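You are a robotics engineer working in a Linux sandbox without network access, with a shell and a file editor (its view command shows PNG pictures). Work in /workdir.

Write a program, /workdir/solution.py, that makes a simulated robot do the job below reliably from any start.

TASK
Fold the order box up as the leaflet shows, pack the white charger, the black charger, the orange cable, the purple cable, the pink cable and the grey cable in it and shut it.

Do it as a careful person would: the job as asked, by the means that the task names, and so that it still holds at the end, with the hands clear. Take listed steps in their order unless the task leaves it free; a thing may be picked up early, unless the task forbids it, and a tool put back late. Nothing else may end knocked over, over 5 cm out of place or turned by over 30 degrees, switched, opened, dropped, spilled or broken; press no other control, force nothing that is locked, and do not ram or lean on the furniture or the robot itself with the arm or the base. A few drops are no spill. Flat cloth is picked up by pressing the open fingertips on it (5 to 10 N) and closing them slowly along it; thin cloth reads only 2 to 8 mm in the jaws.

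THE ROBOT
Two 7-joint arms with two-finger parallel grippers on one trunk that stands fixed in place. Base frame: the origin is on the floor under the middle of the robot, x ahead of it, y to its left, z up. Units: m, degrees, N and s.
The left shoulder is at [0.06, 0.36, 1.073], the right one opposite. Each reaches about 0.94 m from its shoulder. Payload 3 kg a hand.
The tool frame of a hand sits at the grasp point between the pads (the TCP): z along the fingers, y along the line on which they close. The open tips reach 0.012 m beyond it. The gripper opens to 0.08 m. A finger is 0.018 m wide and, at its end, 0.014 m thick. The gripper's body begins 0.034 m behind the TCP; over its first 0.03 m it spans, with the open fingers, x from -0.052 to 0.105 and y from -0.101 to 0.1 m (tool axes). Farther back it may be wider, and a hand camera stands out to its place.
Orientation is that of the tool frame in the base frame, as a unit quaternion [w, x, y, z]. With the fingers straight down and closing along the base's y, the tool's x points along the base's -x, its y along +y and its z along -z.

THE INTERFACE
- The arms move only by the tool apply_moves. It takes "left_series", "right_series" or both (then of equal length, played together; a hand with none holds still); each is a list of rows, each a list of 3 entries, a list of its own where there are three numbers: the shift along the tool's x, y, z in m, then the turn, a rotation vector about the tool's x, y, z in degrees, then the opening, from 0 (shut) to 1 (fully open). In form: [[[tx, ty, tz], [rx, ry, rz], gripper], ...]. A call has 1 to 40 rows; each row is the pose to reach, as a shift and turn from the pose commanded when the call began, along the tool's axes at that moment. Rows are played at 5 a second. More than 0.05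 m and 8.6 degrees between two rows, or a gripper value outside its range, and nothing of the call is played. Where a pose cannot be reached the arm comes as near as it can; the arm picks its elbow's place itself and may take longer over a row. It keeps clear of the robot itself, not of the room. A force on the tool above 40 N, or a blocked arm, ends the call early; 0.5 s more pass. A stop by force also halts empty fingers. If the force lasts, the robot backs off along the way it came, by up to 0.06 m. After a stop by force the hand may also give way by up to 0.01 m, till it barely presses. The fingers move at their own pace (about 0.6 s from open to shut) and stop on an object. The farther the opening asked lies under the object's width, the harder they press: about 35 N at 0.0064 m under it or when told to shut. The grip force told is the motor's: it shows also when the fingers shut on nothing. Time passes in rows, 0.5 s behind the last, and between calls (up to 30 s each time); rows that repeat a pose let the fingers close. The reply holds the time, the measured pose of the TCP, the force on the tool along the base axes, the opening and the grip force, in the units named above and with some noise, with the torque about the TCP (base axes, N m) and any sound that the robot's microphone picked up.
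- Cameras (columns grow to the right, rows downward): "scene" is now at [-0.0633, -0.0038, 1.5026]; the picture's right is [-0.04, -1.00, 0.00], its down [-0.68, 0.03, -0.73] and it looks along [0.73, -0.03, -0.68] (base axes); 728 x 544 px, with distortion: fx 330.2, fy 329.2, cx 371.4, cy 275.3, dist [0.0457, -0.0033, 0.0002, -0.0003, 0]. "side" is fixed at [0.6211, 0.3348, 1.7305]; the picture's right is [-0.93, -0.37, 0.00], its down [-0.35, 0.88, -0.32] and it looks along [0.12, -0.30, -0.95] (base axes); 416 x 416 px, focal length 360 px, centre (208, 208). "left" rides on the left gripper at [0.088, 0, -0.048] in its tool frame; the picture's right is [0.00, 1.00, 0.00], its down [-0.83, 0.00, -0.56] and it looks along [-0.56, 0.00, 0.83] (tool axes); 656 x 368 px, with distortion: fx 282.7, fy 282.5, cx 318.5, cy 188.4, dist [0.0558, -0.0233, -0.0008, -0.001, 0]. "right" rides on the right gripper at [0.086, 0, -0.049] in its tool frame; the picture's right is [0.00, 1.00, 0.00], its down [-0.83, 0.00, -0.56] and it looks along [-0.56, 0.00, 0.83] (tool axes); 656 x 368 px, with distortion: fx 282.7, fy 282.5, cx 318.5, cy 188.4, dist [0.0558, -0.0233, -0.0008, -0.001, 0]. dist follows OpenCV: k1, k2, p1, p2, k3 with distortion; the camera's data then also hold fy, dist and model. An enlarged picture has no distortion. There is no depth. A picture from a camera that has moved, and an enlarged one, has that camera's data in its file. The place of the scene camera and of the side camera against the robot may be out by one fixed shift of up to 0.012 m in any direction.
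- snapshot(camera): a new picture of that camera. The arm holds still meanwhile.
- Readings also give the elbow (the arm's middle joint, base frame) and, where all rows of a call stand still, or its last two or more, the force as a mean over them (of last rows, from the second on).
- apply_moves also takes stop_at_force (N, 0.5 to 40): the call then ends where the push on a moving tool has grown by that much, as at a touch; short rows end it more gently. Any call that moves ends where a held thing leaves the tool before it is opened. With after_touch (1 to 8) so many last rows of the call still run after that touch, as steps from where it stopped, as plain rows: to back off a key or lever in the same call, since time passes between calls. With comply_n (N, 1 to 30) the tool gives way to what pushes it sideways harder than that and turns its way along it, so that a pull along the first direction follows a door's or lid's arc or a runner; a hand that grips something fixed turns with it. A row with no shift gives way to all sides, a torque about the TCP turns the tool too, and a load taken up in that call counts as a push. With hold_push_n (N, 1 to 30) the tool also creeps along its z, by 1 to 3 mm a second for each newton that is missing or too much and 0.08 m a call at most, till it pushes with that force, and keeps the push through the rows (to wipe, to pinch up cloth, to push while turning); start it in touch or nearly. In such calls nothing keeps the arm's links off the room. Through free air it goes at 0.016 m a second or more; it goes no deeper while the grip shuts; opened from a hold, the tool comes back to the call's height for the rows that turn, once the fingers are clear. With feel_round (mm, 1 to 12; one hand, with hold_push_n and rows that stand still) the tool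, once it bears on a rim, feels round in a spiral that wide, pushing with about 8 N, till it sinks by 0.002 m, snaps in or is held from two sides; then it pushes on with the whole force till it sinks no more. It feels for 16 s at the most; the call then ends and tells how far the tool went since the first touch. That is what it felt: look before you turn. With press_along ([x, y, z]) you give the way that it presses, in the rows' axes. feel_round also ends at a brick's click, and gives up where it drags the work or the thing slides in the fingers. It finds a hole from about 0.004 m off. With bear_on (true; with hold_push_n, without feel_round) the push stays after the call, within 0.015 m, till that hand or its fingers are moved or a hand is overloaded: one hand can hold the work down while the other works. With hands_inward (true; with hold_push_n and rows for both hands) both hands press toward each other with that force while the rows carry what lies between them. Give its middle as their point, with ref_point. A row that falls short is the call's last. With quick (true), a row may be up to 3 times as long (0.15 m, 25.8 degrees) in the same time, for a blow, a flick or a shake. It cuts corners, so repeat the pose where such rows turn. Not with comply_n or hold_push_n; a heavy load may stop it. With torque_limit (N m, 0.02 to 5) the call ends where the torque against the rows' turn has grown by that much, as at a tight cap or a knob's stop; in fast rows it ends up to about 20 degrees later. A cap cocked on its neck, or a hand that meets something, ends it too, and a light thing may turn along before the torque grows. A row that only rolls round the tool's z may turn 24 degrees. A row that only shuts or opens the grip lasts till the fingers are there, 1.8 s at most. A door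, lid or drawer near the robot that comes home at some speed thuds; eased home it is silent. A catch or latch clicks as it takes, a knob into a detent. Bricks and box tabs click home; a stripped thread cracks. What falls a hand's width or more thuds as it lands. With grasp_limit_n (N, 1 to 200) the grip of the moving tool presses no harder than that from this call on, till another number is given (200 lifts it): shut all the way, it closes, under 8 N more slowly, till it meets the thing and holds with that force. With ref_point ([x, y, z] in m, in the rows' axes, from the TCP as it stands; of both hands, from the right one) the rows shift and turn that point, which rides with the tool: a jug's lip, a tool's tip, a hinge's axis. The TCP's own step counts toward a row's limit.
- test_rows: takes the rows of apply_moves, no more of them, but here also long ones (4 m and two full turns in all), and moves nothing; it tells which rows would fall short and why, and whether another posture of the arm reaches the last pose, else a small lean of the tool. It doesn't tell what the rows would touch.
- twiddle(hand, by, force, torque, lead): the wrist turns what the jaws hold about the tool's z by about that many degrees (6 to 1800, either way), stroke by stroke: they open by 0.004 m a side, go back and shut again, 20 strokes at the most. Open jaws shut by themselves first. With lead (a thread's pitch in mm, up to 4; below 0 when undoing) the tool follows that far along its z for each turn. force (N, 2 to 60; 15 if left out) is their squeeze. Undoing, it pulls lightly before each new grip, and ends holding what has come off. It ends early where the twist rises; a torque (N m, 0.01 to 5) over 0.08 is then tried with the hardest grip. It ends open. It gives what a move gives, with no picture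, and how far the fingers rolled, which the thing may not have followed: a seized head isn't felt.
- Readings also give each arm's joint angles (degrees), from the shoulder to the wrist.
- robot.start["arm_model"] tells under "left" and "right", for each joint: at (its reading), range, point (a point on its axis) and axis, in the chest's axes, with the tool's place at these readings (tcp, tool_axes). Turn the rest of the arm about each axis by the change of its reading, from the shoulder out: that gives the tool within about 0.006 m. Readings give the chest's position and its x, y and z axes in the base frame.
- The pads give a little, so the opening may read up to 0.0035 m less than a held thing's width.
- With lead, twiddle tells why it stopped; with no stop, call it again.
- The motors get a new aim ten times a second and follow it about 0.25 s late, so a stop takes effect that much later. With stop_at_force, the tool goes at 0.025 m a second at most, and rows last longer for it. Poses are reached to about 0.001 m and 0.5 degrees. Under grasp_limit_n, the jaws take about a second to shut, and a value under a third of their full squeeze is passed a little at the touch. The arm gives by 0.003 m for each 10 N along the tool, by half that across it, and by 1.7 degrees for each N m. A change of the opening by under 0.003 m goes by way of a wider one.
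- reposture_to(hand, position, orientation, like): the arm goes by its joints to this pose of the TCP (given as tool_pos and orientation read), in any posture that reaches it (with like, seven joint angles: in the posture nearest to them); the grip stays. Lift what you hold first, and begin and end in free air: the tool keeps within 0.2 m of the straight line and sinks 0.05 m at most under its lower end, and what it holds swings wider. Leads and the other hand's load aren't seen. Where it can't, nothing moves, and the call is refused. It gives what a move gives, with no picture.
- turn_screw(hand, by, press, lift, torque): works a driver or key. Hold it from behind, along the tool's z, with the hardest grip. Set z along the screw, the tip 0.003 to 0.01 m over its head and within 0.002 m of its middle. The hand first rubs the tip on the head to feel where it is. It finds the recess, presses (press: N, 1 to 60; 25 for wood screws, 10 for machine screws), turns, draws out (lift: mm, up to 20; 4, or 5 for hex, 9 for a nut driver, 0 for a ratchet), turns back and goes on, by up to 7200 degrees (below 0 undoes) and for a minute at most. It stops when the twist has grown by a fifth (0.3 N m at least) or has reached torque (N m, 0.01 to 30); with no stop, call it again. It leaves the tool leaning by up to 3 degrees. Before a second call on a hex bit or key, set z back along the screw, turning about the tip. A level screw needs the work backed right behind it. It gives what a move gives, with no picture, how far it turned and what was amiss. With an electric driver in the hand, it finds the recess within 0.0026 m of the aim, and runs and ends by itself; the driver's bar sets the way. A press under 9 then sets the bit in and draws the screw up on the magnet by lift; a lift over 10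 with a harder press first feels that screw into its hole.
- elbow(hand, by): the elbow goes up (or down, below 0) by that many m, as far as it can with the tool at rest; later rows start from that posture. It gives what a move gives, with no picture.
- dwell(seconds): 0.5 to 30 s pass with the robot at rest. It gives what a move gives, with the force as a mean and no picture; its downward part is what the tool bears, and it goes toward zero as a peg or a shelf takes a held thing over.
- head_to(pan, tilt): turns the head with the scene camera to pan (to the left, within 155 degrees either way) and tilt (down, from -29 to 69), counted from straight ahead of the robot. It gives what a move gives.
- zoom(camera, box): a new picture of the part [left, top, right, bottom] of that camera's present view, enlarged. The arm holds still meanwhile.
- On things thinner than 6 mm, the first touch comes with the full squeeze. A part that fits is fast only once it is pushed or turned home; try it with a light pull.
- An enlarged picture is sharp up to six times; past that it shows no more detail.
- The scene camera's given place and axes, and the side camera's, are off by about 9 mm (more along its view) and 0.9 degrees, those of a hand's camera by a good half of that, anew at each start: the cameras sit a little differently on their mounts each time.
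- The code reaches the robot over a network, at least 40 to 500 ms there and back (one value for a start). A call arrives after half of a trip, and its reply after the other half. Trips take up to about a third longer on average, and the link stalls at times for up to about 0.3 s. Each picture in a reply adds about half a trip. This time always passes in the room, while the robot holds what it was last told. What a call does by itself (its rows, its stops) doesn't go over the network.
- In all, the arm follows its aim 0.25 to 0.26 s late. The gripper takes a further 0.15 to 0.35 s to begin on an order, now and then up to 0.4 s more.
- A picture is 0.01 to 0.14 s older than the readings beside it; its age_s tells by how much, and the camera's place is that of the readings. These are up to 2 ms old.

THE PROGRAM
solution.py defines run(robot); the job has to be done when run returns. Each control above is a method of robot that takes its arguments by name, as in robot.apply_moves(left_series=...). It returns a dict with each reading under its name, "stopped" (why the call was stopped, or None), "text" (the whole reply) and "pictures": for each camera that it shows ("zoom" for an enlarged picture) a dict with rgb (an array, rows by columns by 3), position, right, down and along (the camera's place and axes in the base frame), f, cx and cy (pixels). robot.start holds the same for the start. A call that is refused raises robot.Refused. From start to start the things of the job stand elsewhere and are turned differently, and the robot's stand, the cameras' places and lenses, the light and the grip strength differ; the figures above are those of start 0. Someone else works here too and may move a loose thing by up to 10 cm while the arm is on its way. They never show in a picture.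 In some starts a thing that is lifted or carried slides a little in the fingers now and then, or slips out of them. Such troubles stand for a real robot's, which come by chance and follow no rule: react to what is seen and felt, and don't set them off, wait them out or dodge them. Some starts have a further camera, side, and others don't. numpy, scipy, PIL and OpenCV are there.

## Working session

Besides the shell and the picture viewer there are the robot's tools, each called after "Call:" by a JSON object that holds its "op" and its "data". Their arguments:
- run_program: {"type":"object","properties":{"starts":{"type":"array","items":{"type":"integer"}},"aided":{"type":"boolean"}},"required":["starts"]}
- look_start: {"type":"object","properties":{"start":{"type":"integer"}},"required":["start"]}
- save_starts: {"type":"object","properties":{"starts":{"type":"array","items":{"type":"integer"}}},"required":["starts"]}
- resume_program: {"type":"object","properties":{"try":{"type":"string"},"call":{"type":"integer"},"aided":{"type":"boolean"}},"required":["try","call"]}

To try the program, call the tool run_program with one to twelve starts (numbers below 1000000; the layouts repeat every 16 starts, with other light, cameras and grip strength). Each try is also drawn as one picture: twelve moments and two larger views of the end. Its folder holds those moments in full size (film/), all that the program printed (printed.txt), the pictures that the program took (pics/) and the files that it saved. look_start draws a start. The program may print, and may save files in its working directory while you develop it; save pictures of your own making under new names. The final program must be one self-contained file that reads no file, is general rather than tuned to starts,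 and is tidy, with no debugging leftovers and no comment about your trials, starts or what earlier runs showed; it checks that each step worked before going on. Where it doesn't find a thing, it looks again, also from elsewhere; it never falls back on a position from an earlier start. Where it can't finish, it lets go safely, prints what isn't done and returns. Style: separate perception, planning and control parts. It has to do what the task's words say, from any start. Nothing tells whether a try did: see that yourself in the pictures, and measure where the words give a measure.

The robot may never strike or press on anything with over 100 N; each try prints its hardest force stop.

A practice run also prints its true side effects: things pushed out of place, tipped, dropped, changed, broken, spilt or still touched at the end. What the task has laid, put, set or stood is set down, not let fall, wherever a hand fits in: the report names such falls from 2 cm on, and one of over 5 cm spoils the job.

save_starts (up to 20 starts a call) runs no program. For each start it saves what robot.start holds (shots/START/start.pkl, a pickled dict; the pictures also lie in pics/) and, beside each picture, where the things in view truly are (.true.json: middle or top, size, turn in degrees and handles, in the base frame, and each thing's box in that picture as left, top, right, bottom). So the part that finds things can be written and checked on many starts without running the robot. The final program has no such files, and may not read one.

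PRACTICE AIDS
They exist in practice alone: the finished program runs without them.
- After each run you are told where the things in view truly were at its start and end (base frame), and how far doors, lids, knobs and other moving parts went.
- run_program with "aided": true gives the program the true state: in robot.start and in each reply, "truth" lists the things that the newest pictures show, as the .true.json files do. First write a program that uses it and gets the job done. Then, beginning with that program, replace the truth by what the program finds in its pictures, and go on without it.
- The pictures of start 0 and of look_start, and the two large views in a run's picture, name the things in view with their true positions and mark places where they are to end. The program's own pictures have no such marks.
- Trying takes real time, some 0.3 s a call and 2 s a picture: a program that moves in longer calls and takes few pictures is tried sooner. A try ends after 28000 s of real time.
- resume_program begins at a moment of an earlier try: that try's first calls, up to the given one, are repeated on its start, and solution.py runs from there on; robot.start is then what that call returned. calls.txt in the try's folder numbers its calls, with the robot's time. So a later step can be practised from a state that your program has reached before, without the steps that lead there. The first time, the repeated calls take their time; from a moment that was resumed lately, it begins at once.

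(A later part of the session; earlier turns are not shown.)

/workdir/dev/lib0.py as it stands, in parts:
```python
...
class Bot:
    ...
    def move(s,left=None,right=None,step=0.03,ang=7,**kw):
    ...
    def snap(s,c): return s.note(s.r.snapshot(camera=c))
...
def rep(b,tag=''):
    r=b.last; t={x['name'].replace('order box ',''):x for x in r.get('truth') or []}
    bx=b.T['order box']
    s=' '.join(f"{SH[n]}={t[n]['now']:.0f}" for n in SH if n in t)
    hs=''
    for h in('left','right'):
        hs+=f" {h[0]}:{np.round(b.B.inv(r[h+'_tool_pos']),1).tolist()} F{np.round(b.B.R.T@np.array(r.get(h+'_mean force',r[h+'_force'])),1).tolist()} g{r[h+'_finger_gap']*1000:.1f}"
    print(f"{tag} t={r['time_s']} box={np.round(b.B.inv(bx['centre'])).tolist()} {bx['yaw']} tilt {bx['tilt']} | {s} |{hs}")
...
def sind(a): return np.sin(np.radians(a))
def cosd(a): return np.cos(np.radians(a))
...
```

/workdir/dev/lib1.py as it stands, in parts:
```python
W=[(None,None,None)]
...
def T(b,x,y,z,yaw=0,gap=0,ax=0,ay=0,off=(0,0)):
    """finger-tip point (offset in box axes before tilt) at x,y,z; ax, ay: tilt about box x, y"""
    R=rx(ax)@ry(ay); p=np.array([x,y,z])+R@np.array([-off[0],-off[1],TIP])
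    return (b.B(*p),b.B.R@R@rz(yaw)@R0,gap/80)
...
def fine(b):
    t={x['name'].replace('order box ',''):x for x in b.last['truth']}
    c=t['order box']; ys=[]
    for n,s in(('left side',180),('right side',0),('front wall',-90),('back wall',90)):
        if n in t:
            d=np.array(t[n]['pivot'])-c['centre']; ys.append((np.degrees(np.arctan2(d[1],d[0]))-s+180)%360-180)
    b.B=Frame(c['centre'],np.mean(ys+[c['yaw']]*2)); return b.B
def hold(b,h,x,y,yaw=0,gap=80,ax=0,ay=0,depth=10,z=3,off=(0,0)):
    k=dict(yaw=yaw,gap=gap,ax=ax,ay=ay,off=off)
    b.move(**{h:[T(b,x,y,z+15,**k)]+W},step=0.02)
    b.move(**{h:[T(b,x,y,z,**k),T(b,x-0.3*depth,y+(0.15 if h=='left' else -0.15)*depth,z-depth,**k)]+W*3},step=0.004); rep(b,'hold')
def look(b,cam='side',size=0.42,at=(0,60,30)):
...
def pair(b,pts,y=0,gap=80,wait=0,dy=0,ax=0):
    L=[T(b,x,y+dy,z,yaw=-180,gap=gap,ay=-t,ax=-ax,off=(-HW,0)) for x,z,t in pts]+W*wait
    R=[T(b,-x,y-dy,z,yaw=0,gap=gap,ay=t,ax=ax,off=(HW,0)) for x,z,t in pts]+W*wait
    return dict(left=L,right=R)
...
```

```bash
cd /workdir; cat $(ls -d runs/* | tail -1)/log.txt
```

```text
over t=231.1 box=[0.0, 0.0, 2.0] 17.0 tilt 0 | LS=68 RS=71 LBE=74 RBE=75 FW=0 WT=-0 IW=0 BW=-0 | l:[-0.1, 84.1, 39.4] F[0.5, -1.0, 0.3] g0.0 r:[0.6, -234.5, 26.8] F[0.1, 0.1, 0.4] g49.7
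z12 t=233.1 box=[0.0, 0.0, 1.0] 17.0 tilt 0 | LS=68 RS=71 LBE=74 RBE=75 FW=0 WT=-0 IW=0 BW=0 | l:[0.0, 83.3, 25.5] F[0.1, -0.3, 0.2] g0.0 r:[-0.2, -233.9, 26.8] F[-0.0, 0.1, -0.1] g49.7
z8 t=234.6 box=[0.0, 0.0, 1.0] 17.0 tilt 0 | LS=69 RS=71 LBE=75 RBE=75 FW=0 WT=-0 IW=0 BW=0 | l:[0.9, 82.7, 24.8] F[1.3, 1.9, 8.7] g0.0 r:[-0.4, -233.9, 26.9] F[-0.1, -0.3, -0.1] g49.7
z5 t=236.0 box=[0.0, 0.0, 1.0] 17.0 tilt 0 | LS=70 RS=71 LBE=76 RBE=76 FW=0 WT=-0 IW=0 BW=0 | l:[1.2, 82.2, 24.8] F[0.7, 3.6, 15.4] g0.0 r:[-0.4, -233.8, 27.0] F[0.2, 0.2, 0.3] g49.7
z2 t=237.4 box=[0.0, 0.0, 2.0] 17.0 tilt 0 | LS=70 RS=70 LBE=76 RBE=76 FW=0 WT=-0 IW=0 BW=0 | l:[1.5, 82.0, 24.5] F[1.4, 2.3, 21.1] g0.0 r:[-0.5, -233.9, 27.1] F[-0.1, -0.1, -0.1] g49.7
z-1 t=238.7 box=[0.0, 0.0, 2.0] 17.0 tilt 0 | LS=70 RS=71 LBE=76 RBE=76 FW=0 WT=-0 IW=0 BW=0 | l:[1.4, 81.7, 24.5] F[1.5, 4.8, 27.9] g0.0 r:[-0.5, -233.8, 27.2] F[-0.1, 0.2, -0.0] g49.7
pre t=241.8 box=[0.0, 0.0, 2.0] 17.0 tilt 0 | LS=70 RS=71 LBE=76 RBE=76 FW=-0 WT=-0 IW=0 BW=0 | l:[1.2, 81.6, 24.5] F[1.0, 4.7, 27.8] g0.0 r:[-1.3, -227.4, 15.9] F[-0.5, -8.7, 0.3] g48.3
up t=243.6 box=[0.0, 0.0, 1.0] 18.0 tilt 0 | LS=70 RS=71 LBE=76 RBE=76 FW=5 WT=4 IW=4 BW=0 | l:[1.2, 81.7, 24.5] F[1.0, 5.0, 28.2] g0.0 r:[-0.9, -225.8, 32.0] F[-1.5, -8.3, 0.6] g48.3
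30 t=245.8 box=[0.0, 0.0, 1.0] 18.0 tilt 0 | LS=70 RS=71 LBE=78 RBE=78 FW=17 WT=14 IW=12 BW=0 | l:[1.2, 80.7, 24.4] F[1.1, 3.4, 27.8] g0.0 r:[-1.3, -214.1, 63.7] F[-0.2, -6.8, 2.1] g48.4
60 t=248.2 box=[0.0, 0.0, 2.0] 18.0 tilt 0 | LFE=71 RFE=71 LBE=78 RBE=78 FW=2 WT=13 IW=2 BW=0 | l:[1.1, 80.8, 24.3] F[1.1, 3.3, 28.2] g0.0 r:[-1.0, -170.1, 89.1] F[0.2, 0.1, 0.4] g49.7
90 t=250.5 box=[0.0, 0.0, 2.0] 18.0 tilt 0 | LFE=71 RFE=71 LBE=78 RBE=78 FW=2 WT=13 IW=2 BW=0 | l:[1.3, 80.8, 24.3] F[1.0, 2.4, 27.6] g0.0 r:[-2.0, -126.2, 91.9] F[0.1, -0.2, 0.1] g49.7
q(-90, -135, 85, 15) t=252.7 box=[0.0, 0.0, 2.0] 18.0 tilt 0 | LFE=71 RFE=71 LBE=78 RBE=78 FW=2 WT=13 IW=2 BW=0 | l:[1.3, 80.8, 24.3] F[1.1, 2.3, 27.7] g0.0 r:[-0.5, -115.2, 91.2] F[-0.3, -0.1, -0.2] g46.9
q(-76, -125, 76, 15) t=255.5 box=[0.0, 0.0, 2.0] 18.0 tilt 0 | LFE=71 RFE=71 LBE=77 RBE=78 FW=2 WT=13 IW=2 BW=0 | l:[1.3, 80.8, 24.3] F[1.2, 2.6, 27.5] g0.0 r:[-1.3, -103.3, 82.5] F[-0.0, -0.1, -0.1] g50.4
q(-62, -112, 67, 15) t=258.0 box=[0.0, 0.0, 2.0] 18.0 tilt 0 | LFE=71 RFE=71 LBE=77 RBE=78 FW=2 WT=13 IW=2 BW=0 | l:[1.3, 80.8, 24.3] F[1.3, 2.4, 27.5] g0.0 r:[-1.7, -90.2, 73.1] F[-0.0, 0.1, -0.0] g50.4
q(-53, -104, 56, 15) t=260.3 box=[0.0, 0.0, 2.0] 18.0 tilt 0 | LFE=71 RFE=71 LBE=77 RBE=78 FW=2 WT=13 IW=2 BW=0 | l:[1.3, 80.8, 24.2] F[1.1, 2.6, 27.5] g0.0 r:[-1.3, -81.7, 62.9] F[0.1, 0.4, -0.1] g52.7
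q(-53, -98, 41, 15) t=262.6 box=[0.0, 0.0, 2.0] 18.0 tilt 0 | LFE=71 RFE=71 LBE=77 RBE=78 FW=2 WT=13 IW=2 BW=0 | l:[1.3, 80.8, 24.2] F[1.0, 2.9, 27.3] g0.0 r:[-1.0, -78.5, 48.3] F[-0.0, 0.1, 0.0] g46.5
q(-63, -90, 29, 10) t=264.7 box=[0.0, 0.0, 2.0] 18.0 tilt 0 | LFE=71 RFE=71 LBE=77 RBE=78 FW=2 WT=13 IW=2 BW=0 | l:[1.3, 80.9, 24.2] F[0.9, 2.5, 27.5] g0.0 r:[-0.4, -77.7, 40.8] F[0.1, -0.3, -0.1] g27.8
q(-72, -89, 24, 5) t=266.6 box=[0.0, 0.0, 2.0] 18.0 tilt 0 | LFE=71 RFE=71 LBE=77 RBE=78 FW=2 WT=13 IW=2 BW=0 | l:[1.3, 80.9, 24.2] F[1.0, 2.1, 27.5] g0.0 r:[0.2, -81.5, 37.9] F[0.0, 0.4, -0.2] g17.1
q(-78, -88, 22, 0) t=268.3 box=[-0.0, -1.0, 2.0] 18.0 tilt 0 | LFE=71 RFE=71 LBE=77 RBE=78 FW=2 WT=13 IW=2 BW=0 | l:[1.3, 80.9, 24.2] F[1.3, 2.7, 27.4] g0.0 r:[0.2, -82.6, 36.2] F[-0.1, -0.4, -0.0] g10.0
pinch t=270.4 box=[-0.0, -1.0, 2.0] 18.0 tilt 0 | LFE=71 RFE=71 LBE=77 RBE=77 FW=2 WT=13 IW=2 BW=0 | l:[1.3, 80.9, 24.2] F[1.1, 2.6, 27.2] g0.0 r:[-0.1, -82.6, 36.6] F[0.2, 0.0, -0.0] g0.0
open t=272.3 box=[-0.0, -1.0, 2.0] 18.0 tilt 0 | LFE=71 RFE=71 LBE=76 RBE=77 FW=2 WT=13 IW=2 BW=0 | l:[1.3, 80.9, 24.2] F[0.9, 2.6, 27.3] g0.0 r:[-0.1, -83.1, 36.2] F[0.2, -0.0, -0.2] g32.1
end t=274.6 box=[-0.0, -1.0, 1.0] 18.0 tilt 0 | LFE=71 RFE=71 LBE=74 RBE=75 FW=2 WT=13 IW=2 BW=0 | l:[-0.6, 83.6, 112.2] F[0.1, -0.0, 0.0] g0.0 r:[1.8, -150.2, 115.1] F[-0.0, -0.1, -0.9] g32.1
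```

```bash
cd /workdir; cat >> dev/lib1.py <<'E'
def fwlift(b):
    P=lambda y,z,t=0: T(b,0,y,z,gap=0,ax=t,off=(0,TH))
    b.move(right=[P(-195,-0.7,-5),W[0],P(-187,-0.7,-5)]+W*3,step=0.003); rep(b,'pre')
    arc=lambda a,r,t: P(-86.5-r*cosd(a),r*sind(a)-0.7,t)
    b.move(right=[arc(3,100.5,-3),arc(6,100.5,0),arc(9,100.5,5)]+W*3); rep(b,'9')
    b.move(right=[arc(12,100.3,12),arc(15,100,20),arc(18,99.5,27)]+W*3); rep(b,'18')
    b.move(right=[arc(22,98,32),arc(26,96,35),arc(30,93,35)]+W*3); rep(b,'30')
    b.move(right=[arc(35,88,35),arc(40,83,35),arc(45,78,35)]+W*3); rep(b,'45')
E
cat > dev/e8.py <<'E'
def run(robot):
    b=Bot(robot); fine(b)
    b.move(**pair(b,[(135,80,-10)],dy=35)); b.snap('left');b.snap('right')
    b.move(**pair(b,[(135,35,-10)],dy=35,wait=1)); rep(b,'st')
    for x in (94,92,90):
        b.move(**pair(b,[(x,38,-10)],dy=35,wait=4),step=0.008); rep(b,f'x{x}')
        b.move(**pair(b,[(118,38,-10)],dy=35,wait=3),step=0.004); rep(b,'rel')
    b.move(**pair(b,[(135,80,0)],dy=35))
    Y=82
    b.move(left=[T(b,0,Y,100,yaw=-90),T(b,0,Y,25,yaw=-90)],right=[T(b,0,-210,80),T(b,0,-210,15)]); b.snap('left');b.snap('right'); rep(b,'over')
    for z in (12,8,5,2,-1,-4,-7):
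        r=b.move(left=[T(b,min(0,0.2*(z-5)),Y,z,yaw=-90)]+W*3,step=0.004); rep(b,f'z{z}')
        if r['left_mean force'][2]>20 or r['stopped']: break
    fwlift(b)
    P=lambda y,z,t=0: T(b,0,y,z,gap=0,ax=t,off=(0,TH))
    arc=lambda a,r,t: P(-86.5-r*cosd(a),r*sind(a)-0.7,t)
    b.move(right=[arc(a,78,35) for a in range(50,61,5)]+W*3); rep(b,'60')
    b.move(right=[arc(a,78,35-(a-60)*2/3) for a in range(65,91,5)]+W*3); rep(b,'90')
    b.snap('left');b.snap('right')
    def Q(yL,yT,z,t):
        gap=(yL-yT)/cosd(t)
        return T(b,0,yL,z,gap=gap,ax=t,off=(0,gap/2))
    for q in ((-90,-135,85,15),(-76,-125,76,15),(-62,-112,67,15),(-53,-104,56,15),(-53,-98,41,15),(-63,-90,29,10),(-72,-89,24,5),(-78,-88,22,0)):
        r=b.move(right=[Q(*q)]+W*4,step=0.004); rep(b,f'q{q}')
        b.snap('right')
    b.move(right=[(None,None,0)]+W*4); rep(b,'pinch')
    b.move(right=[(None,None,0.4)]+W*4); rep(b,'open')
    b.move(right=[T(b,0,-83,70,gap=32),T(b,0,-150,100,gap=32)],left=[T(b,0,Y,30,yaw=-90),T(b,0,Y,100,yaw=-90)]); rep(b,'end')
    b.snap('left');b.snap('right')
E
cat dev/lib0.py dev/lib1.py dev/e8.py > solution.py
```

```text
(no output)
```

Call:
{"op": "resume_program", "data": {"try": "017_start2", "call": 100, "aided": true}}

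```text
start 2: the program ran to its end; ended at 301 s after 51 calls; force stops 0; side effects: none; picture: runs/019_start2/film.png
truly, at the start (base frame, m): order box middle [0.726, 0.013, 0.741], turned 8.0 degrees; white charger middle [0.91, -0.201, 0.752], turned -64.0 degrees; order box inside top [0.725, 0.014, 0.743], turned 8.0 degrees; black charger middle [0.62, -0.296, 0.752], turned -2.0 degrees; orange cable middle [0.661, -0.453, 0.749], turned -118.0 degrees; purple cable middle [0.867, -0.306, 0.749], turned -79.0 degrees; pink cable middle [0.776, -0.293, 0.749], turned 168.0 degrees; grey cable middle [0.639, -0.378, 0.749], turned 163.0 degrees; order box left back ear middle [0.595, 0.106, 0.741], turned to 0.0 degrees (shut 90.0, open 0.0); order box left side middle [0.61, -0.004, 0.741], turned to 0.0 degrees (shut 90.0, open 0.0); order box left lid wing middle [0.589, 0.217, 0.741], turned to 0.0 degrees (shut 90.0, open 0.0); order box left front ear middle [0.626, -0.115, 0.741], turned to -0.0 degrees (shut 90.0, open 0.0); order box back wall middle [0.71, 0.123, 0.741], turned to -0.0 degrees (shut 90.0, open 0.0); order box lid middle [0.695, 0.229, 0.741], turned to 0.0 degrees (shut 90.0, open 0.0); order box inner wall middle [0.75, -0.154, 0.741], turned to -0.0 degrees (shut 90.0, open 0.0); order box front wall middle [0.742, -0.098, 0.741], turned to -0.0 degrees (shut 90.0, open 0.0)
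truly, at the end (base frame, m): order box middle [0.63, 0.059, 0.742], turned 18.0 degrees; white charger middle [0.91, -0.201, 0.752], turned -64.0 degrees; order box inside top [0.63, 0.06, 0.743], turned 18.0 degrees; black charger middle [0.62, -0.296, 0.752], turned -2.0 degrees; orange cable middle [0.661, -0.453, 0.749], turned -118.0 degrees; purple cable middle [0.867, -0.306, 0.749], turned -79.0 degrees; pink cable middle [0.776, -0.293, 0.749], turned 168.0 degrees; grey cable middle [0.639, -0.378, 0.749], turned 163.0 degrees; order box inner wall middle [0.68, -0.094, 0.762], turned to 2.1 degrees (shut 90.0, open 0.0); order box right back ear middle [0.667, 0.166, 0.769], turned to 74.8 degrees (shut 90.0, open 0.0); order box left back ear middle [0.537, 0.125, 0.77], turned to 71.5 degrees (shut 90.0, open 0.0); order box wall top middle [0.673, -0.074, 0.744], turned to 40.0 degrees (shut 90.0, open 0.0); order box back wall middle [0.596, 0.165, 0.742], turned to 0.2 degrees (shut 90.0, open 0.0); order box front wall middle [0.665, -0.048, 0.742], turned to -0.0 degrees (shut 90.0, open 0.0); order box left front ear middle [0.594, -0.05, 0.77], turned to 71.1 degrees (shut 90.0, open 0.0); order box right front ear middle [0.722, -0.009, 0.769], turned to 70.8 degrees (shut 90.0, open 0.0)
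truly, parts that move: order box left back ear turns from 90 (shut) to 0 (open) degrees: 0 at the start, 0 to 74.5 on the way, 71.5 at the end; order box left side turns from 90 (shut) to 0 (open) degrees: 0 at the start, 0 to 92.2 on the way, 87.7 at the end; order box left lid wing turns from 90 (shut) to 0 (open) degrees: 0 at the start, 0 to 0 on the way, 0 at the end; order box left front ear turns from 90 (shut) to 0 (open) degrees: -0 at the start, -0 to 71.1 on the way, 71.1 at the end; order box back wall turns from 90 (shut) to 0 (open) degrees: -0 at the start, -0.4 to 0.3 on the way, 0.2 at the end; order box lid turns from 90 (shut) to 0 (open) degrees: 0 at the start, 0 to 0 on the way, 0 at the end; order box inner wall turns from 90 (shut) to 0 (open) degrees: -0 at the start, -0 to 15.4 on the way, 2.1 at the end; order box front wall turns from 90 (shut) to 0 (open) degrees: -0 at the start, -0.5 to 10 on the way, -0 at the end
```

```bash
cd /workdir; cat $(ls -d runs/* | tail -1)/log.txt
```

```text
st t=231.6 box=[0.0, 0.0, 2.0] 17.0 tilt 0 | LS=68 RS=71 LFE=71 RFE=71 LBE=74 RBE=75 FW=0 BW=-0 | l:[145.2, 34.9, 46.3] F[0.1, -0.9, 0.0] g80.1 r:[-145.9, -34.3, 44.2] F[-0.1, 0.3, -0.3] g79.7
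x94 t=234.2 box=[0.0, 0.0, 1.0] 17.0 tilt 0 | LS=88 RS=90 LFE=71 RFE=71 LBE=74 RBE=75 FW=0 BW=-0 | l:[104.2, 36.3, 49.7] F[0.7, -0.0, -0.2] g80.1 r:[-104.7, -33.6, 49.4] F[-0.7, -0.0, -0.1] g79.6
rel t=236.8 box=[0.0, 0.0, 1.0] 17.0 tilt 0 | LS=82 RS=84 LFE=71 RFE=71 LBE=74 RBE=75 FW=0 BW=-0 | l:[129.4, 35.9, 49.9] F[0.3, -0.1, -0.2] g80.1 r:[-129.2, -33.9, 49.3] F[-0.3, 0.1, -0.1] g79.7
x92 t=239.0 box=[1.0, -0.0, 2.0] 17.0 tilt 0 | LS=90 RS=92 LFE=71 RFE=71 LBE=74 RBE=75 FW=0 BW=-0 | l:[103.5, 35.2, 48.9] F[0.8, -0.2, -0.1] g80.1 r:[-102.8, -34.5, 49.0] F[-0.5, 0.4, 0.0] g79.6
rel t=241.5 box=[1.0, -0.0, 1.0] 17.0 tilt 0 | LS=82 RS=84 LFE=71 RFE=71 LBE=74 RBE=75 FW=0 BW=0 | l:[128.4, 37.2, 49.3] F[-0.2, -0.2, -0.1] g80.1 r:[-129.0, -34.2, 47.6] F[-0.2, -0.1, 0.1] g79.7
x90 t=243.7 box=[0.0, 0.0, 2.0] 18.0 tilt 0 | LS=92 RS=92 LFE=71 RFE=71 LBE=74 RBE=75 FW=-0 BW=-0 | l:[101.4, 37.3, 51.3] F[6.4, 0.2, 0.1] g80.1 r:[-102.5, -34.2, 48.8] F[-6.9, -0.2, 0.7] g79.6
rel t=246.3 box=[0.0, 0.0, 2.0] 18.0 tilt 0 | LS=82 RS=84 LFE=71 RFE=71 LBE=74 RBE=75 FW=-0 BW=-0 | l:[128.2, 36.0, 48.2] F[0.2, 0.2, -0.1] g80.1 r:[-129.1, -33.3, 48.6] F[-0.2, 0.1, -0.2] g79.7
over t=251.1 box=[0.0, 0.0, 2.0] 18.0 tilt 0 | LS=82 RS=84 LBE=74 RBE=75 FW=-0 WT=0 IW=0 BW=-0 | l:[-2.1, 82.1, 36.9] F[0.0, -0.9, 0.7] g0.0 r:[-0.1, -209.7, 28.6] F[0.5, 0.2, 1.6] g0.1
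z12 t=253.3 box=[0.0, 0.0, 2.0] 18.0 tilt 0 | LS=82 RS=84 LBE=74 RBE=75 FW=-0 WT=0 IW=0 BW=-0 | l:[-1.1, 82.1, 24.9] F[-0.2, -0.1, -0.1] g0.0 r:[-0.2, -209.7, 28.0] F[0.0, -0.2, -0.1] g0.1
z8 t=254.8 box=[0.0, 0.0, 2.0] 18.0 tilt 0 | LS=82 RS=84 LBE=74 RBE=75 FW=-0 WT=0 IW=0 BW=-0 | l:[-0.6, 82.6, 21.3] F[0.4, 0.0, -0.4] g0.0 r:[-0.2, -209.7, 28.0] F[0.2, 0.1, 0.0] g0.1
z5 t=256.2 box=[0.0, 0.0, 2.0] 18.0 tilt 0 | LS=83 RS=84 LBE=72 RBE=75 FW=-0 WT=0 IW=0 BW=0 | l:[-0.3, 84.0, 19.0] F[1.2, 0.2, 3.0] g0.0 r:[-0.2, -209.7, 28.1] F[0.1, 0.1, 0.0] g0.1
z2 t=257.6 box=[-1.0, 0.0, 2.0] 18.0 tilt 0 | LS=84 RS=84 LBE=73 RBE=75 FW=-0 WT=0 IW=0 BW=0 | l:[0.1, 83.2, 18.4] F[1.4, 1.4, 8.4] g0.0 r:[-0.3, -209.7, 28.1] F[0.0, 0.2, -0.0] g0.1
z-1 t=259.0 box=[-1.0, -1.0, 2.0] 18.0 tilt 0 | LS=85 RS=85 LBE=73 RBE=76 FW=-0 WT=0 IW=0 BW=0 | l:[0.1, 82.5, 18.1] F[1.8, 2.8, 15.2] g0.0 r:[-0.4, -209.7, 28.2] F[-0.0, -0.0, 0.3] g0.1
z-4 t=260.3 box=[-1.0, -1.0, 1.0] 18.0 tilt 0 | LS=88 RS=87 LBE=73 RBE=76 FW=-0 WT=0 IW=0 BW=0 | l:[-0.6, 82.0, 16.5] F[0.9, 2.4, 17.8] g0.0 r:[-0.4, -209.7, 28.3] F[-0.2, -0.1, 0.0] g0.1
z-7 t=261.7 box=[-1.0, -1.0, 1.0] 18.0 tilt 0 | LS=88 RS=87 LBE=73 RBE=76 FW=-0 WT=0 IW=0 BW=0 | l:[-0.5, 81.8, 16.5] F[0.2, 5.9, 25.3] g0.0 r:[-0.5, -209.6, 28.4] F[-0.0, 0.0, -0.1] g0.1
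pre t=264.7 box=[-1.0, -1.0, 1.0] 18.0 tilt 0 | LS=88 RS=87 LBE=73 RBE=76 FW=-0 WT=0 IW=0 BW=0 | l:[-0.6, 81.6, 16.5] F[-0.2, 5.8, 25.4] g0.0 r:[-0.9, -202.5, 13.5] F[-0.0, -9.1, 1.0] g0.1
9 t=266.5 box=[-1.0, -1.0, 1.0] 18.0 tilt 0 | LS=88 RS=87 LBE=73 RBE=76 FW=5 WT=4 IW=4 BW=0 | l:[-0.6, 81.7, 16.5] F[-0.4, 5.8, 25.7] g0.0 r:[-1.0, -203.4, 27.6] F[0.9, -7.5, 0.6] g0.1
18 t=268.6 box=[-1.0, -1.0, 1.0] 18.0 tilt 0 | LS=88 RS=87 LBE=73 RBE=76 FW=7 WT=11 IW=10 BW=0 | l:[-0.5, 81.9, 16.4] F[-0.7, 4.8, 25.1] g0.0 r:[-0.8, -202.0, 36.5] F[-0.8, -9.1, 2.1] g0.1
30 t=270.5 box=[-1.0, 0.0, 1.0] 18.0 tilt 0 | LFE=71 RFE=71 LBE=73 RBE=76 FW=5 WT=36 IW=15 BW=0 | l:[-0.5, 81.9, 16.4] F[-0.1, 6.6, 25.2] g0.0 r:[-0.5, -186.4, 52.1] F[-1.9, -6.1, 2.8] g0.1
45 t=272.2 box=[-1.0, 0.0, 1.0] 18.0 tilt 0 | LFE=71 RFE=71 LBE=73 RBE=76 FW=1 WT=71 IW=15 BW=0 | l:[-0.5, 81.8, 16.4] F[0.5, 6.2, 25.0] g0.0 r:[-0.2, -159.4, 59.4] F[-2.4, -2.8, 2.7] g0.1
60 t=274.0 box=[-1.0, -1.0, 1.0] 18.0 tilt 0 | LFE=71 RFE=71 LBE=73 RBE=76 FW=10 WT=77 IW=13 BW=0 | l:[-0.6, 81.7, 16.5] F[0.1, 6.1, 25.3] g0.0 r:[-1.1, -142.9, 70.1] F[0.6, -2.5, 0.8] g0.1
90 t=276.4 box=[-1.0, -1.0, 1.0] 18.0 tilt 0 | LFE=71 RFE=71 LBE=73 RBE=76 FW=-0 WT=40 IW=2 BW=0 | l:[-0.5, 81.6, 16.4] F[-0.2, 4.6, 25.2] g0.0 r:[-2.3, -101.9, 86.5] F[0.1, -0.2, -0.1] g0.1
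q(-90, -135, 85, 15) t=278.8 box=[-1.0, -1.0, 1.0] 18.0 tilt 0 | LFE=71 RFE=71 LBE=73 RBE=76 FW=-0 WT=40 IW=2 BW=0 | l:[-0.6, 81.2, 16.5] F[-0.3, 4.0, 24.8] g0.0 r:[-0.4, -114.3, 91.2] F[0.2, -0.1, -0.1] g47.0
q(-76, -125, 76, 15) t=281.1 box=[-1.0, -1.0, 1.0] 18.0 tilt 0 | LFE=71 RFE=71 LBE=73 RBE=76 FW=-0 WT=40 IW=2 BW=0 | l:[-0.5, 81.2, 16.5] F[-0.3, 4.0, 25.0] g0.0 r:[-1.3, -103.1, 82.3] F[0.3, -0.0, -0.1] g50.0
q(-62, -112, 67, 15) t=283.6 box=[-0.0, -1.0, 1.0] 18.0 tilt 0 | LFE=71 RFE=71 LBE=73 RBE=76 FW=-0 WT=40 IW=2 BW=0 | l:[-0.6, 81.1, 16.5] F[0.1, 3.7, 24.6] g0.0 r:[-1.1, -90.3, 73.1] F[-0.2, 0.3, -0.1] g50.9
q(-53, -104, 56, 15) t=286.4 box=[-0.0, -1.0, 1.0] 18.0 tilt 0 | LFE=71 RFE=71 LBE=73 RBE=76 FW=-0 WT=40 IW=2 BW=0 | l:[-0.6, 81.0, 16.5] F[0.3, 3.4, 24.7] g0.0 r:[-0.6, -81.1, 61.0] F[-0.0, 0.0, 0.0] g52.9
q(-53, -98, 41, 15) t=289.1 box=[-0.0, -1.0, 1.0] 18.0 tilt 0 | LFE=71 RFE=71 LBE=73 RBE=76 FW=-0 WT=40 IW=2 BW=0 | l:[-0.6, 80.9, 16.5] F[0.1, 3.3, 24.7] g0.0 r:[0.0, -78.7, 47.8] F[-0.0, 0.1, -0.1] g46.9
q(-63, -90, 29, 10) t=291.2 box=[-0.0, -1.0, 1.0] 18.0 tilt 0 | LFE=71 RFE=71 LBE=73 RBE=76 FW=-0 WT=40 IW=2 BW=0 | l:[-0.5, 80.8, 16.5] F[0.5, 3.1, 24.5] g0.0 r:[-0.4, -78.8, 39.6] F[0.1, -0.2, 0.0] g27.3
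q(-72, -89, 24, 5) t=293.1 box=[-0.0, -1.0, 1.0] 18.0 tilt 0 | LFE=71 RFE=71 LBE=73 RBE=76 FW=-0 WT=40 IW=2 BW=0 | l:[-0.5, 80.8, 16.5] F[0.4, 3.1, 24.5] g0.0 r:[-1.0, -81.8, 36.3] F[0.1, 0.1, -0.3] g17.1
q(-78, -88, 22, 0) t=294.8 box=[-0.0, -1.0, 1.0] 18.0 tilt 0 | LFE=71 RFE=71 LBE=73 RBE=76 FW=-0 WT=40 IW=2 BW=0 | l:[-0.6, 80.7, 16.5] F[0.2, 3.3, 24.7] g0.0 r:[-1.6, -82.9, 35.8] F[0.1, -0.0, 0.2] g10.2
pinch t=296.9 box=[-0.0, -1.0, 1.0] 18.0 tilt 0 | LFE=71 RFE=71 LBE=73 RBE=76 FW=-0 WT=40 IW=2 BW=0 | l:[-0.6, 80.7, 16.5] F[0.5, 2.7, 24.4] g0.0 r:[-1.8, -82.8, 35.2] F[-0.1, -0.4, 0.1] g0.0
open t=298.9 box=[-0.0, -1.0, 1.0] 18.0 tilt 0 | LFE=71 RFE=71 LBE=73 RBE=76 FW=-0 WT=40 IW=2 BW=0 | l:[-0.6, 80.7, 16.5] F[0.4, 2.7, 24.3] g0.0 r:[-1.3, -82.4, 35.6] F[-0.0, -0.1, 0.2] g32.1
end t=300.4 box=[-1.0, -1.0, 2.0] 18.0 tilt 0 | LFE=71 RFE=71 LBE=72 RBE=75 FW=-0 WT=40 IW=2 BW=0 | l:[-0.7, 82.8, 111.8] F[-0.1, 0.0, -0.1] g0.0 r:[0.3, -151.2, 111.7] F[0.7, 0.2, -0.4] g32.1
```

```bash
cd /workdir; cat >> dev/lib1.py <<'E'
def front(b,snap=False):
    g=40
    P=lambda y,z,t=0,g=g: T(b,0,y,z,gap=g,ax=t,off=(0,g/2+TH))
    def C(th,be,rho,t,g=g,n=1.5):
        ga=th+be
        return P(-86.5-50*cosd(th)-rho*cosd(ga)-n*sind(ga),1.5+50*sind(th)+rho*sind(ga)-n*cosd(ga),t,g)
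    b.move(right=[P(-195,-0.7,-5),W[0],P(-187,-0.7,-5)]+W*3,step=0.003); rep(b,'pre')
    b.move(right=[C(0,be,50,-4,n=2) for be in (5,10,15,20,25,30)]+W*3); rep(b,'b30')
    b.move(right=[C(0,38,49,0),C(0,46,47,3),C(0,54,44,6),C(0,62,41,9),C(0,70,38,12),C(0,80,37,15)]+W*3); rep(b,'b80')
    for t0 in (0,30,60):
        b.move(right=[C(th,80-th/9,37,15) for th in np.linspace(t0+6,t0+30,5)]+W*3); rep(b,f'th{t0+30}')
        if snap: b.snap('right')
    def Q(yL,yT,z,t):
        gap=(yL-yT)/cosd(t)
        return T(b,0,yL,z,gap=gap,ax=t,off=(0,gap/2))
    for q in ((-52,-94,62,15),(-48,-90,53,15),(-51,-89,39,15),(-61,-89,27,10),(-71,-89,23,5),(-78,-88,21,0)):
        r=b.move(right=[Q(*q)]+W*4,step=0.004); rep(b,f'q{q}')
        if snap: b.snap('right')
    b.move(right=[(None,None,0)]+W*4); rep(b,'pinch')
    b.move(right=[(None,None,0.4)]+W*4); rep(b,'open')
E
cat > dev/e8.py <<'E'
def run(robot):
    b=Bot(robot); fine(b)
    b.move(**pair(b,[(125,80,-10)],dy=35)); b.snap('left');b.snap('right')
    b.move(**pair(b,[(125,38,-10),(92,38,-10),(92,38,-10),(92,38,-10),(110,38,-10),(125,80,0)],dy=35),step=0.01); rep(b,'st')
    Y=82
    b.move(left=[T(b,0,Y,100,yaw=-90),T(b,0,Y,25,yaw=-90)],right=[T(b,0,-230,80,gap=40),T(b,0,-230,15,gap=40)]); b.snap('left');b.snap('right'); fine(b); rep(b,'over')
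    b.move(left=[T(b,-0.5,Y,3,yaw=-90),T(b,-2,Y-3,-7,yaw=-90)]+W*3,step=0.004); rep(b,f'z')
    front(b,True)
    b.move(right=[T(b,0,-83,70,gap=32),T(b,0,-150,100,gap=32)],left=[T(b,0,Y,30,yaw=-90),T(b,0,Y,100,yaw=-90)]); rep(b,'end')
    b.snap('left');b.snap('right')
E
cat dev/lib0.py dev/lib1.py dev/e8.py > solution.py
```

```text
(no output)
```

Call:
{"op": "resume_program", "data": {"try": "017_start2", "call": 100, "aided": true}}

```text
start 2: the program ran to its end; ended at 275 s after 34 calls; force stops 0; side effects: none; picture: runs/020_start2/film.png
truly, at the start (base frame, m): order box middle [0.726, 0.013, 0.741], turned 8.0 degrees; white charger middle [0.91, -0.201, 0.752], turned -64.0 degrees; order box inside top [0.725, 0.014, 0.743], turned 8.0 degrees; black charger middle [0.62, -0.296, 0.752], turned -2.0 degrees; orange cable middle [0.661, -0.453, 0.749], turned -118.0 degrees; purple cable middle [0.867, -0.306, 0.749], turned -79.0 degrees; pink cable middle [0.776, -0.293, 0.749], turned 168.0 degrees; grey cable middle [0.639, -0.378, 0.749], turned 163.0 degrees; order box left back ear middle [0.595, 0.106, 0.741], turned to 0.0 degrees (shut 90.0, open 0.0); order box left side middle [0.61, -0.004, 0.741], turned to 0.0 degrees (shut 90.0, open 0.0); order box left lid wing middle [0.589, 0.217, 0.741], turned to 0.0 degrees (shut 90.0, open 0.0); order box left front ear middle [0.626, -0.115, 0.741], turned to -0.0 degrees (shut 90.0, open 0.0); order box back wall middle [0.71, 0.123, 0.741], turned to -0.0 degrees (shut 90.0, open 0.0); order box lid middle [0.695, 0.229, 0.741], turned to 0.0 degrees (shut 90.0, open 0.0); order box inner wall middle [0.75, -0.154, 0.741], turned to -0.0 degrees (shut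 90.0, open 0.0); order box front wall middle [0.742, -0.098, 0.741], turned to -0.0 degrees (shut 90.0, open 0.0)
truly, at the end (base frame, m): order box middle [0.629, 0.058, 0.742], turned 18.0 degrees; white charger middle [0.91, -0.201, 0.752], turned -64.0 degrees; order box inside top [0.628, 0.06, 0.743], turned 18.0 degrees; black charger middle [0.62, -0.296, 0.752], turned -2.0 degrees; orange cable middle [0.661, -0.453, 0.749], turned -118.0 degrees; purple cable middle [0.867, -0.306, 0.749], turned -79.0 degrees; pink cable middle [0.776, -0.293, 0.749], turned 168.0 degrees; grey cable middle [0.639, -0.378, 0.749], turned 163.0 degrees; order box inner wall middle [0.677, -0.096, 0.759], turned to 36.2 degrees (shut 90.0, open 0.0); order box right back ear middle [0.665, 0.165, 0.769], turned to 74.8 degrees (shut 90.0, open 0.0); order box left back ear middle [0.536, 0.124, 0.77], turned to 74.6 degrees (shut 90.0, open 0.0); order box back wall middle [0.595, 0.165, 0.742], turned to 0.3 degrees (shut 90.0, open 0.0); order box wall top middle [0.671, -0.075, 0.742], turned to 5.6 degrees (shut 90.0, open 0.0); order box front wall middle [0.662, -0.048, 0.742], turned to -0.0 degrees (shut 90.0, open 0.0); order box right front ear middle [0.72, -0.01, 0.769], turned to 70.8 degrees (shut 90.0, open 0.0); order box left front ear middle [0.592, -0.05, 0.77], turned to 71.3 degrees (shut 90.0, open 0.0)
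truly, parts that move: order box left back ear turns from 90 (shut) to 0 (open) degrees: 0 at the start, 0 to 76.1 on the way, 74.6 at the end; order box left side turns from 90 (shut) to 0 (open) degrees: 0 at the start, 0 to 88.1 on the way, 88.1 at the end; order box left lid wing turns from 90 (shut) to 0 (open) degrees: 0 at the start, 0 to 0 on the way, 0 at the end; order box left front ear turns from 90 (shut) to 0 (open) degrees: -0 at the start, -0 to 71.3 on the way, 71.3 at the end; order box back wall turns from 90 (shut) to 0 (open) degrees: -0 at the start, -0.1 to 0.4 on the way, 0.3 at the end; order box lid turns from 90 (shut) to 0 (open) degrees: 0 at the start, 0 to 0 on the way, 0 at the end; order box inner wall turns from 90 (shut) to 0 (open) degrees: -0 at the start, -0 to 68.5 on the way, 36.2 at the end; order box front wall turns from 90 (shut) to 0 (open) degrees: -0 at the start, -0.1 to 4.3 on the way, -0 at the end
```

```bash
cd /workdir; cat $(ls -d runs/* | tail -1)/log.txt
```

```text
st t=234.6 box=[-1.0, 0.0, 2.0] 17.0 tilt 0 | LS=82 RS=84 LFE=71 RFE=71 LBE=74 RBE=75 FW=-0 BW=0 | l:[132.5, 36.2, 92.3] F[0.0, -0.9, -0.1] g80.1 r:[-133.9, -33.5, 91.5] F[-0.1, 0.0, -0.3] g79.7
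over t=238.4 box=[0.0, 0.0, 2.0] 17.0 tilt 0 | LS=82 RS=84 LBE=74 RBE=75 FW=-0 WT=-0 IW=0 BW=0 | l:[1.8, 82.5, 38.2] F[-0.6, -0.1, -0.3] g0.2 r:[-1.7, -228.6, 30.4] F[-1.1, 0.1, 0.5] g40.0
z t=241.6 box=[-1.0, -1.0, 1.0] 17.0 tilt 0 | LS=88 RS=87 LBE=76 RBE=77 FW=-0 WT=-0 IW=0 BW=0 | l:[0.2, 80.4, 16.5] F[0.3, 6.3, 24.8] g0.2 r:[-2.4, -228.9, 30.5] F[-0.1, -0.1, -0.1] g40.0
pre t=244.6 box=[-1.0, -1.0, 1.0] 17.0 tilt 0 | LS=88 RS=87 LBE=76 RBE=77 FW=-0 WT=-0 IW=0 BW=0 | l:[0.2, 80.2, 16.5] F[0.1, 6.3, 25.4] g0.2 r:[-1.7, -223.8, 15.9] F[-2.5, -10.8, 4.2] g38.1
b30 t=247.0 box=[-1.0, -1.0, 1.0] 17.0 tilt 0 | LS=88 RS=87 LBE=76 RBE=77 FW=4 WT=11 IW=10 BW=0 | l:[0.3, 80.4, 16.4] F[0.0, 6.8, 25.9] g0.2 r:[-1.5, -218.3, 41.4] F[-2.0, -11.6, 2.4] g38.3
b80 t=249.3 box=[-1.0, -1.0, 1.0] 18.0 tilt 0 | LFE=71 RFE=71 LBE=76 RBE=77 FW=0 WT=21 IW=68 BW=0 | l:[0.3, 80.4, 16.4] F[0.2, 6.7, 25.4] g0.2 r:[-1.4, -181.2, 43.1] F[-1.9, -3.8, 2.8] g39.6
th30 t=251.5 box=[-1.0, -1.0, 1.0] 18.0 tilt 0 | LFE=71 RFE=71 LBE=76 RBE=75 FW=-0 WT=6 IW=36 BW=0 | l:[0.4, 80.1, 16.4] F[0.3, 5.5, 25.3] g0.2 r:[-1.0, -155.9, 67.0] F[0.0, -0.2, -0.2] g40.3
th60 t=253.8 box=[-1.0, -1.0, 1.0] 18.0 tilt 0 | LFE=71 RFE=71 LBE=76 RBE=75 FW=-0 WT=6 IW=36 BW=0 | l:[0.3, 79.9, 16.4] F[0.6, 5.1, 25.3] g0.2 r:[-0.9, -120.9, 77.5] F[0.3, 0.1, 0.3] g40.3
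th90 t=256.1 box=[-1.0, -1.0, 1.0] 18.0 tilt 0 | LFE=71 RFE=71 LBE=76 RBE=75 FW=-0 WT=6 IW=36 BW=0 | l:[0.4, 79.8, 16.4] F[0.8, 4.8, 25.1] g0.2 r:[-1.0, -86.5, 69.7] F[-0.2, 0.2, -0.1] g40.3
q(-52, -94, 62, 15) t=258.2 box=[-1.0, -1.0, 1.0] 18.0 tilt 0 | LFE=71 RFE=71 LBE=76 RBE=75 FW=-0 WT=6 IW=36 BW=0 | l:[0.2, 79.6, 16.6] F[0.9, 4.2, 25.2] g0.2 r:[-0.8, -74.9, 68.1] F[0.3, 0.3, -0.3] g44.6
q(-48, -90, 53, 15) t=260.3 box=[-1.0, -1.0, 1.0] 18.0 tilt 0 | LFE=71 RFE=71 LBE=76 RBE=75 FW=-0 WT=6 IW=36 BW=0 | l:[0.3, 79.4, 16.6] F[0.8, 4.3, 25.2] g0.2 r:[-1.3, -71.6, 60.4] F[-0.0, 0.0, -0.0] g44.6
q(-51, -89, 39, 15) t=262.6 box=[-1.0, -1.0, 1.0] 17.0 tilt 0 | LFE=71 RFE=71 LBE=76 RBE=75 FW=-0 WT=6 IW=36 BW=0 | l:[0.2, 79.3, 16.6] F[1.3, 4.1, 25.0] g0.2 r:[-1.3, -72.7, 46.5] F[-0.0, 0.0, -0.1] g39.3
q(-61, -89, 27, 10) t=264.6 box=[-1.0, -1.0, 1.0] 17.0 tilt 0 | LFE=71 RFE=71 LBE=76 RBE=75 FW=-0 WT=6 IW=36 BW=0 | l:[0.2, 79.2, 16.6] F[1.2, 3.8, 25.0] g0.2 r:[-0.8, -75.8, 37.4] F[0.0, 0.2, -0.0] g28.7
q(-71, -89, 23, 5) t=266.5 box=[-2.0, -2.0, 1.0] 17.0 tilt 0 | LFE=71 RFE=71 LBE=76 RBE=75 FW=-0 WT=6 IW=36 BW=0 | l:[0.2, 79.1, 16.6] F[1.2, 3.7, 24.8] g0.2 r:[0.1, -79.6, 35.8] F[0.1, -0.0, -0.0] g17.8
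q(-78, -88, 21, 0) t=268.2 box=[-2.0, -2.0, 1.0] 17.0 tilt 0 | LFE=71 RFE=71 LBE=76 RBE=75 FW=-0 WT=6 IW=36 BW=0 | l:[0.2, 79.1, 16.6] F[1.1, 4.0, 24.9] g0.2 r:[-0.4, -82.2, 34.9] F[-0.3, -0.2, -0.0] g9.6
pinch t=270.3 box=[-2.0, -2.0, 1.0] 17.0 tilt 0 | LFE=71 RFE=71 LBE=76 RBE=75 FW=-0 WT=6 IW=36 BW=0 | l:[0.2, 79.1, 16.6] F[1.0, 3.6, 24.8] g0.2 r:[-0.2, -82.6, 34.5] F[-0.3, 0.2, -0.2] g0.4
open t=272.3 box=[-2.0, -2.0, 1.0] 17.0 tilt 0 | LFE=71 RFE=71 LBE=76 RBE=75 FW=-0 WT=6 IW=36 BW=0 | l:[0.2, 79.1, 16.6] F[1.6, 3.3, 24.8] g0.2 r:[-0.6, -82.6, 34.8] F[-0.1, 0.1, 0.1] g32.0
end t=274.6 box=[-2.0, -2.0, 2.0] 18.0 tilt 0 | LFE=71 RFE=71 LBE=75 RBE=75 FW=-0 WT=6 IW=36 BW=0 | l:[-0.9, 85.9, 110.0] F[-0.5, 0.1, 0.5] g0.2 r:[0.3, -148.9, 113.6] F[-0.5, 0.4, 0.0] g32.0
```

```bash
cd /workdir; cat >> dev/lib1.py <<'E'
def ear2(b,h,sx,sy,yaw,gaps=(16,),z=28,r=40):
    def P(xa,y,xb,z=z):
        return T(b,sx*(xa+xb)/2,sy*y,z,yaw=yaw,gap=xb-xa)
    b.move(**{h:[P(125,83.3+r,150,75),W[0]]})
    b.move(**{h:[P(125,83.3+r,150)]},step=0.015)
    pts=[P(105,83.3+r,135),P(85,83.3+r*0.95,125),P(68,83.3+r*0.72,112),P(58,83.3+10,104),P(60,83.3-12,98),P(68,83.3-28,94)]
    b.move(**{h:pts+W*2},step=0.008); rep(b,'hook')
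    for g in gaps:
        b.move(**{h:[P(93-g,83.3-36,93)]+W*5},step=0.008); rep(b,f'g{g}')
        b.move(**{h:[P(66,83.3-26,96),P(56,83.3-10,102),P(56,83.3+22,106)]+W*2},step=0.008); rep(b,'rel')
        if g!=gaps[-1]: b.move(**{h:pts[-2:]},step=0.008)
    b.move(**{h:[P(56,83.3+22,106,75)]})
E
cat > dev/e7.py <<'E'
def run(robot):
    b=Bot(robot); fine(b)
    b.snap('left');b.snap('right')
    b.move(**pair(b,[(130,80,0)],dy=35))
    b.move(left=[T(b,0,190,70,yaw=-90,gap=80)],right=[T(b,-130,-120,80,gap=40)]); fine(b); rep(b)
    hold(b,'left',0,190,yaw=-90,depth=7)
    ear2(b,'right',-1,-1,0,(26,20,14,8,0))
    ear2(b,'right',1,-1,0,(10,))
    look(b)
    b.move(left=[T(b,0,190,75,yaw=-90,gap=80)],right=[T(b,0,-165,75,yaw=90,gap=80)]); fine(b); rep(b)
    hold(b,'right',0,-165,yaw=90,depth=7)
    ear2(b,'left',-1,1,0,(10,))
    ear2(b,'left',1,1,0,(10,))
    b.move(left=[T(b,0,150,100,yaw=-90,gap=0)],right=[T(b,0,-165,100,yaw=90,gap=80)]); fine(b); rep(b)
    look(b);b.snap('left');b.snap('right')
E
cat dev/lib0.py dev/lib1.py dev/e7.py > solution.py
```

```text
(no output)
```

Call:
{"op": "resume_program", "data": {"try": "016_start2", "call": 64, "aided": true}}

```text
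start 2: the program ran to its end; ended at 258 s after 51 calls; force stops 1, the hardest at 40 N; side effects: none; picture: runs/021_start2/film.png
truly, at the start (base frame, m): order box middle [0.726, 0.013, 0.741], turned 8.0 degrees; white charger middle [0.91, -0.201, 0.752], turned -64.0 degrees; order box inside top [0.725, 0.014, 0.743], turned 8.0 degrees; black charger middle [0.62, -0.296, 0.752], turned -2.0 degrees; orange cable middle [0.661, -0.453, 0.749], turned -118.0 degrees; purple cable middle [0.867, -0.306, 0.749], turned -79.0 degrees; pink cable middle [0.776, -0.293, 0.749], turned 168.0 degrees; grey cable middle [0.639, -0.378, 0.749], turned 163.0 degrees; order box left back ear middle [0.595, 0.106, 0.741], turned to 0.0 degrees (shut 90.0, open 0.0); order box left side middle [0.61, -0.004, 0.741], turned to 0.0 degrees (shut 90.0, open 0.0); order box left lid wing middle [0.589, 0.217, 0.741], turned to 0.0 degrees (shut 90.0, open 0.0); order box left front ear middle [0.626, -0.115, 0.741], turned to -0.0 degrees (shut 90.0, open 0.0); order box back wall middle [0.71, 0.123, 0.741], turned to -0.0 degrees (shut 90.0, open 0.0); order box lid middle [0.695, 0.229, 0.741], turned to 0.0 degrees (shut 90.0, open 0.0); order box inner wall middle [0.75, -0.154, 0.741], turned to -0.0 degrees (shut 90.0, open 0.0); order box front wall middle [0.742, -0.098, 0.741], turned to -0.0 degrees (shut 90.0, open 0.0)
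truly, at the end (base frame, m): order box middle [0.654, 0.086, 0.742], turned 22.0 degrees; white charger middle [0.91, -0.201, 0.752], turned -64.0 degrees; order box inside top [0.653, 0.088, 0.743], turned 22.0 degrees; black charger middle [0.62, -0.296, 0.752], turned -2.0 degrees; orange cable middle [0.661, -0.453, 0.749], turned -118.0 degrees; purple cable middle [0.867, -0.306, 0.749], turned -79.0 degrees; pink cable middle [0.776, -0.293, 0.749], turned 168.0 degrees; grey cable middle [0.639, -0.378, 0.749], turned 163.0 degrees; order box inner wall middle [0.716, -0.07, 0.742], turned to 0.2 degrees (shut 90.0, open 0.0); order box wall top middle [0.706, -0.044, 0.742], turned to -0.2 degrees (shut 90.0, open 0.0); order box front wall middle [0.695, -0.018, 0.742], turned to -0.0 degrees (shut 90.0, open 0.0); order box back wall middle [0.613, 0.19, 0.741], turned to 0.0 degrees (shut 90.0, open 0.0); order box lid middle [0.573, 0.289, 0.741], turned to 0.0 degrees (shut 90.0, open 0.0); order box left front ear middle [0.605, -0.054, 0.766], turned to -4.0 degrees (shut 90.0, open 0.0); order box right back ear middle [0.704, 0.225, 0.766], turned to -6.6 degrees (shut 90.0, open 0.0); order box left back ear middle [0.523, 0.154, 0.766], turned to -3.6 degrees (shut 90.0, open 0.0)
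truly, parts that move: order box left back ear turns from 90 (shut) to 0 (open) degrees: 0 at the start, -5.8 to 0 on the way, -3.6 at the end; order box left side turns from 90 (shut) to 0 (open) degrees: 0 at the start, 0 to 121.9 on the way, 81.2 at the end; order box left lid wing turns from 90 (shut) to 0 (open) degrees: 0 at the start, 0 to 0.1 on the way, 0.1 at the end; order box left front ear turns from 90 (shut) to 0 (open) degrees: -0 at the start, -5.1 to -0 on the way, -4 at the end; order box back wall turns from 90 (shut) to 0 (open) degrees: -0 at the start, -0.2 to -0 on the way, 0 at the end; order box lid turns from 90 (shut) to 0 (open) degrees: 0 at the start, 0 to 0.1 on the way, 0 at the end; order box inner wall turns from 90 (shut) to 0 (open) degrees: -0 at the start, -0 to 0.3 on the way, 0.2 at the end; order box front wall turns from 90 (shut) to 0 (open) degrees: -0 at the start, -0 to -0 on the way, -0 at the end
```

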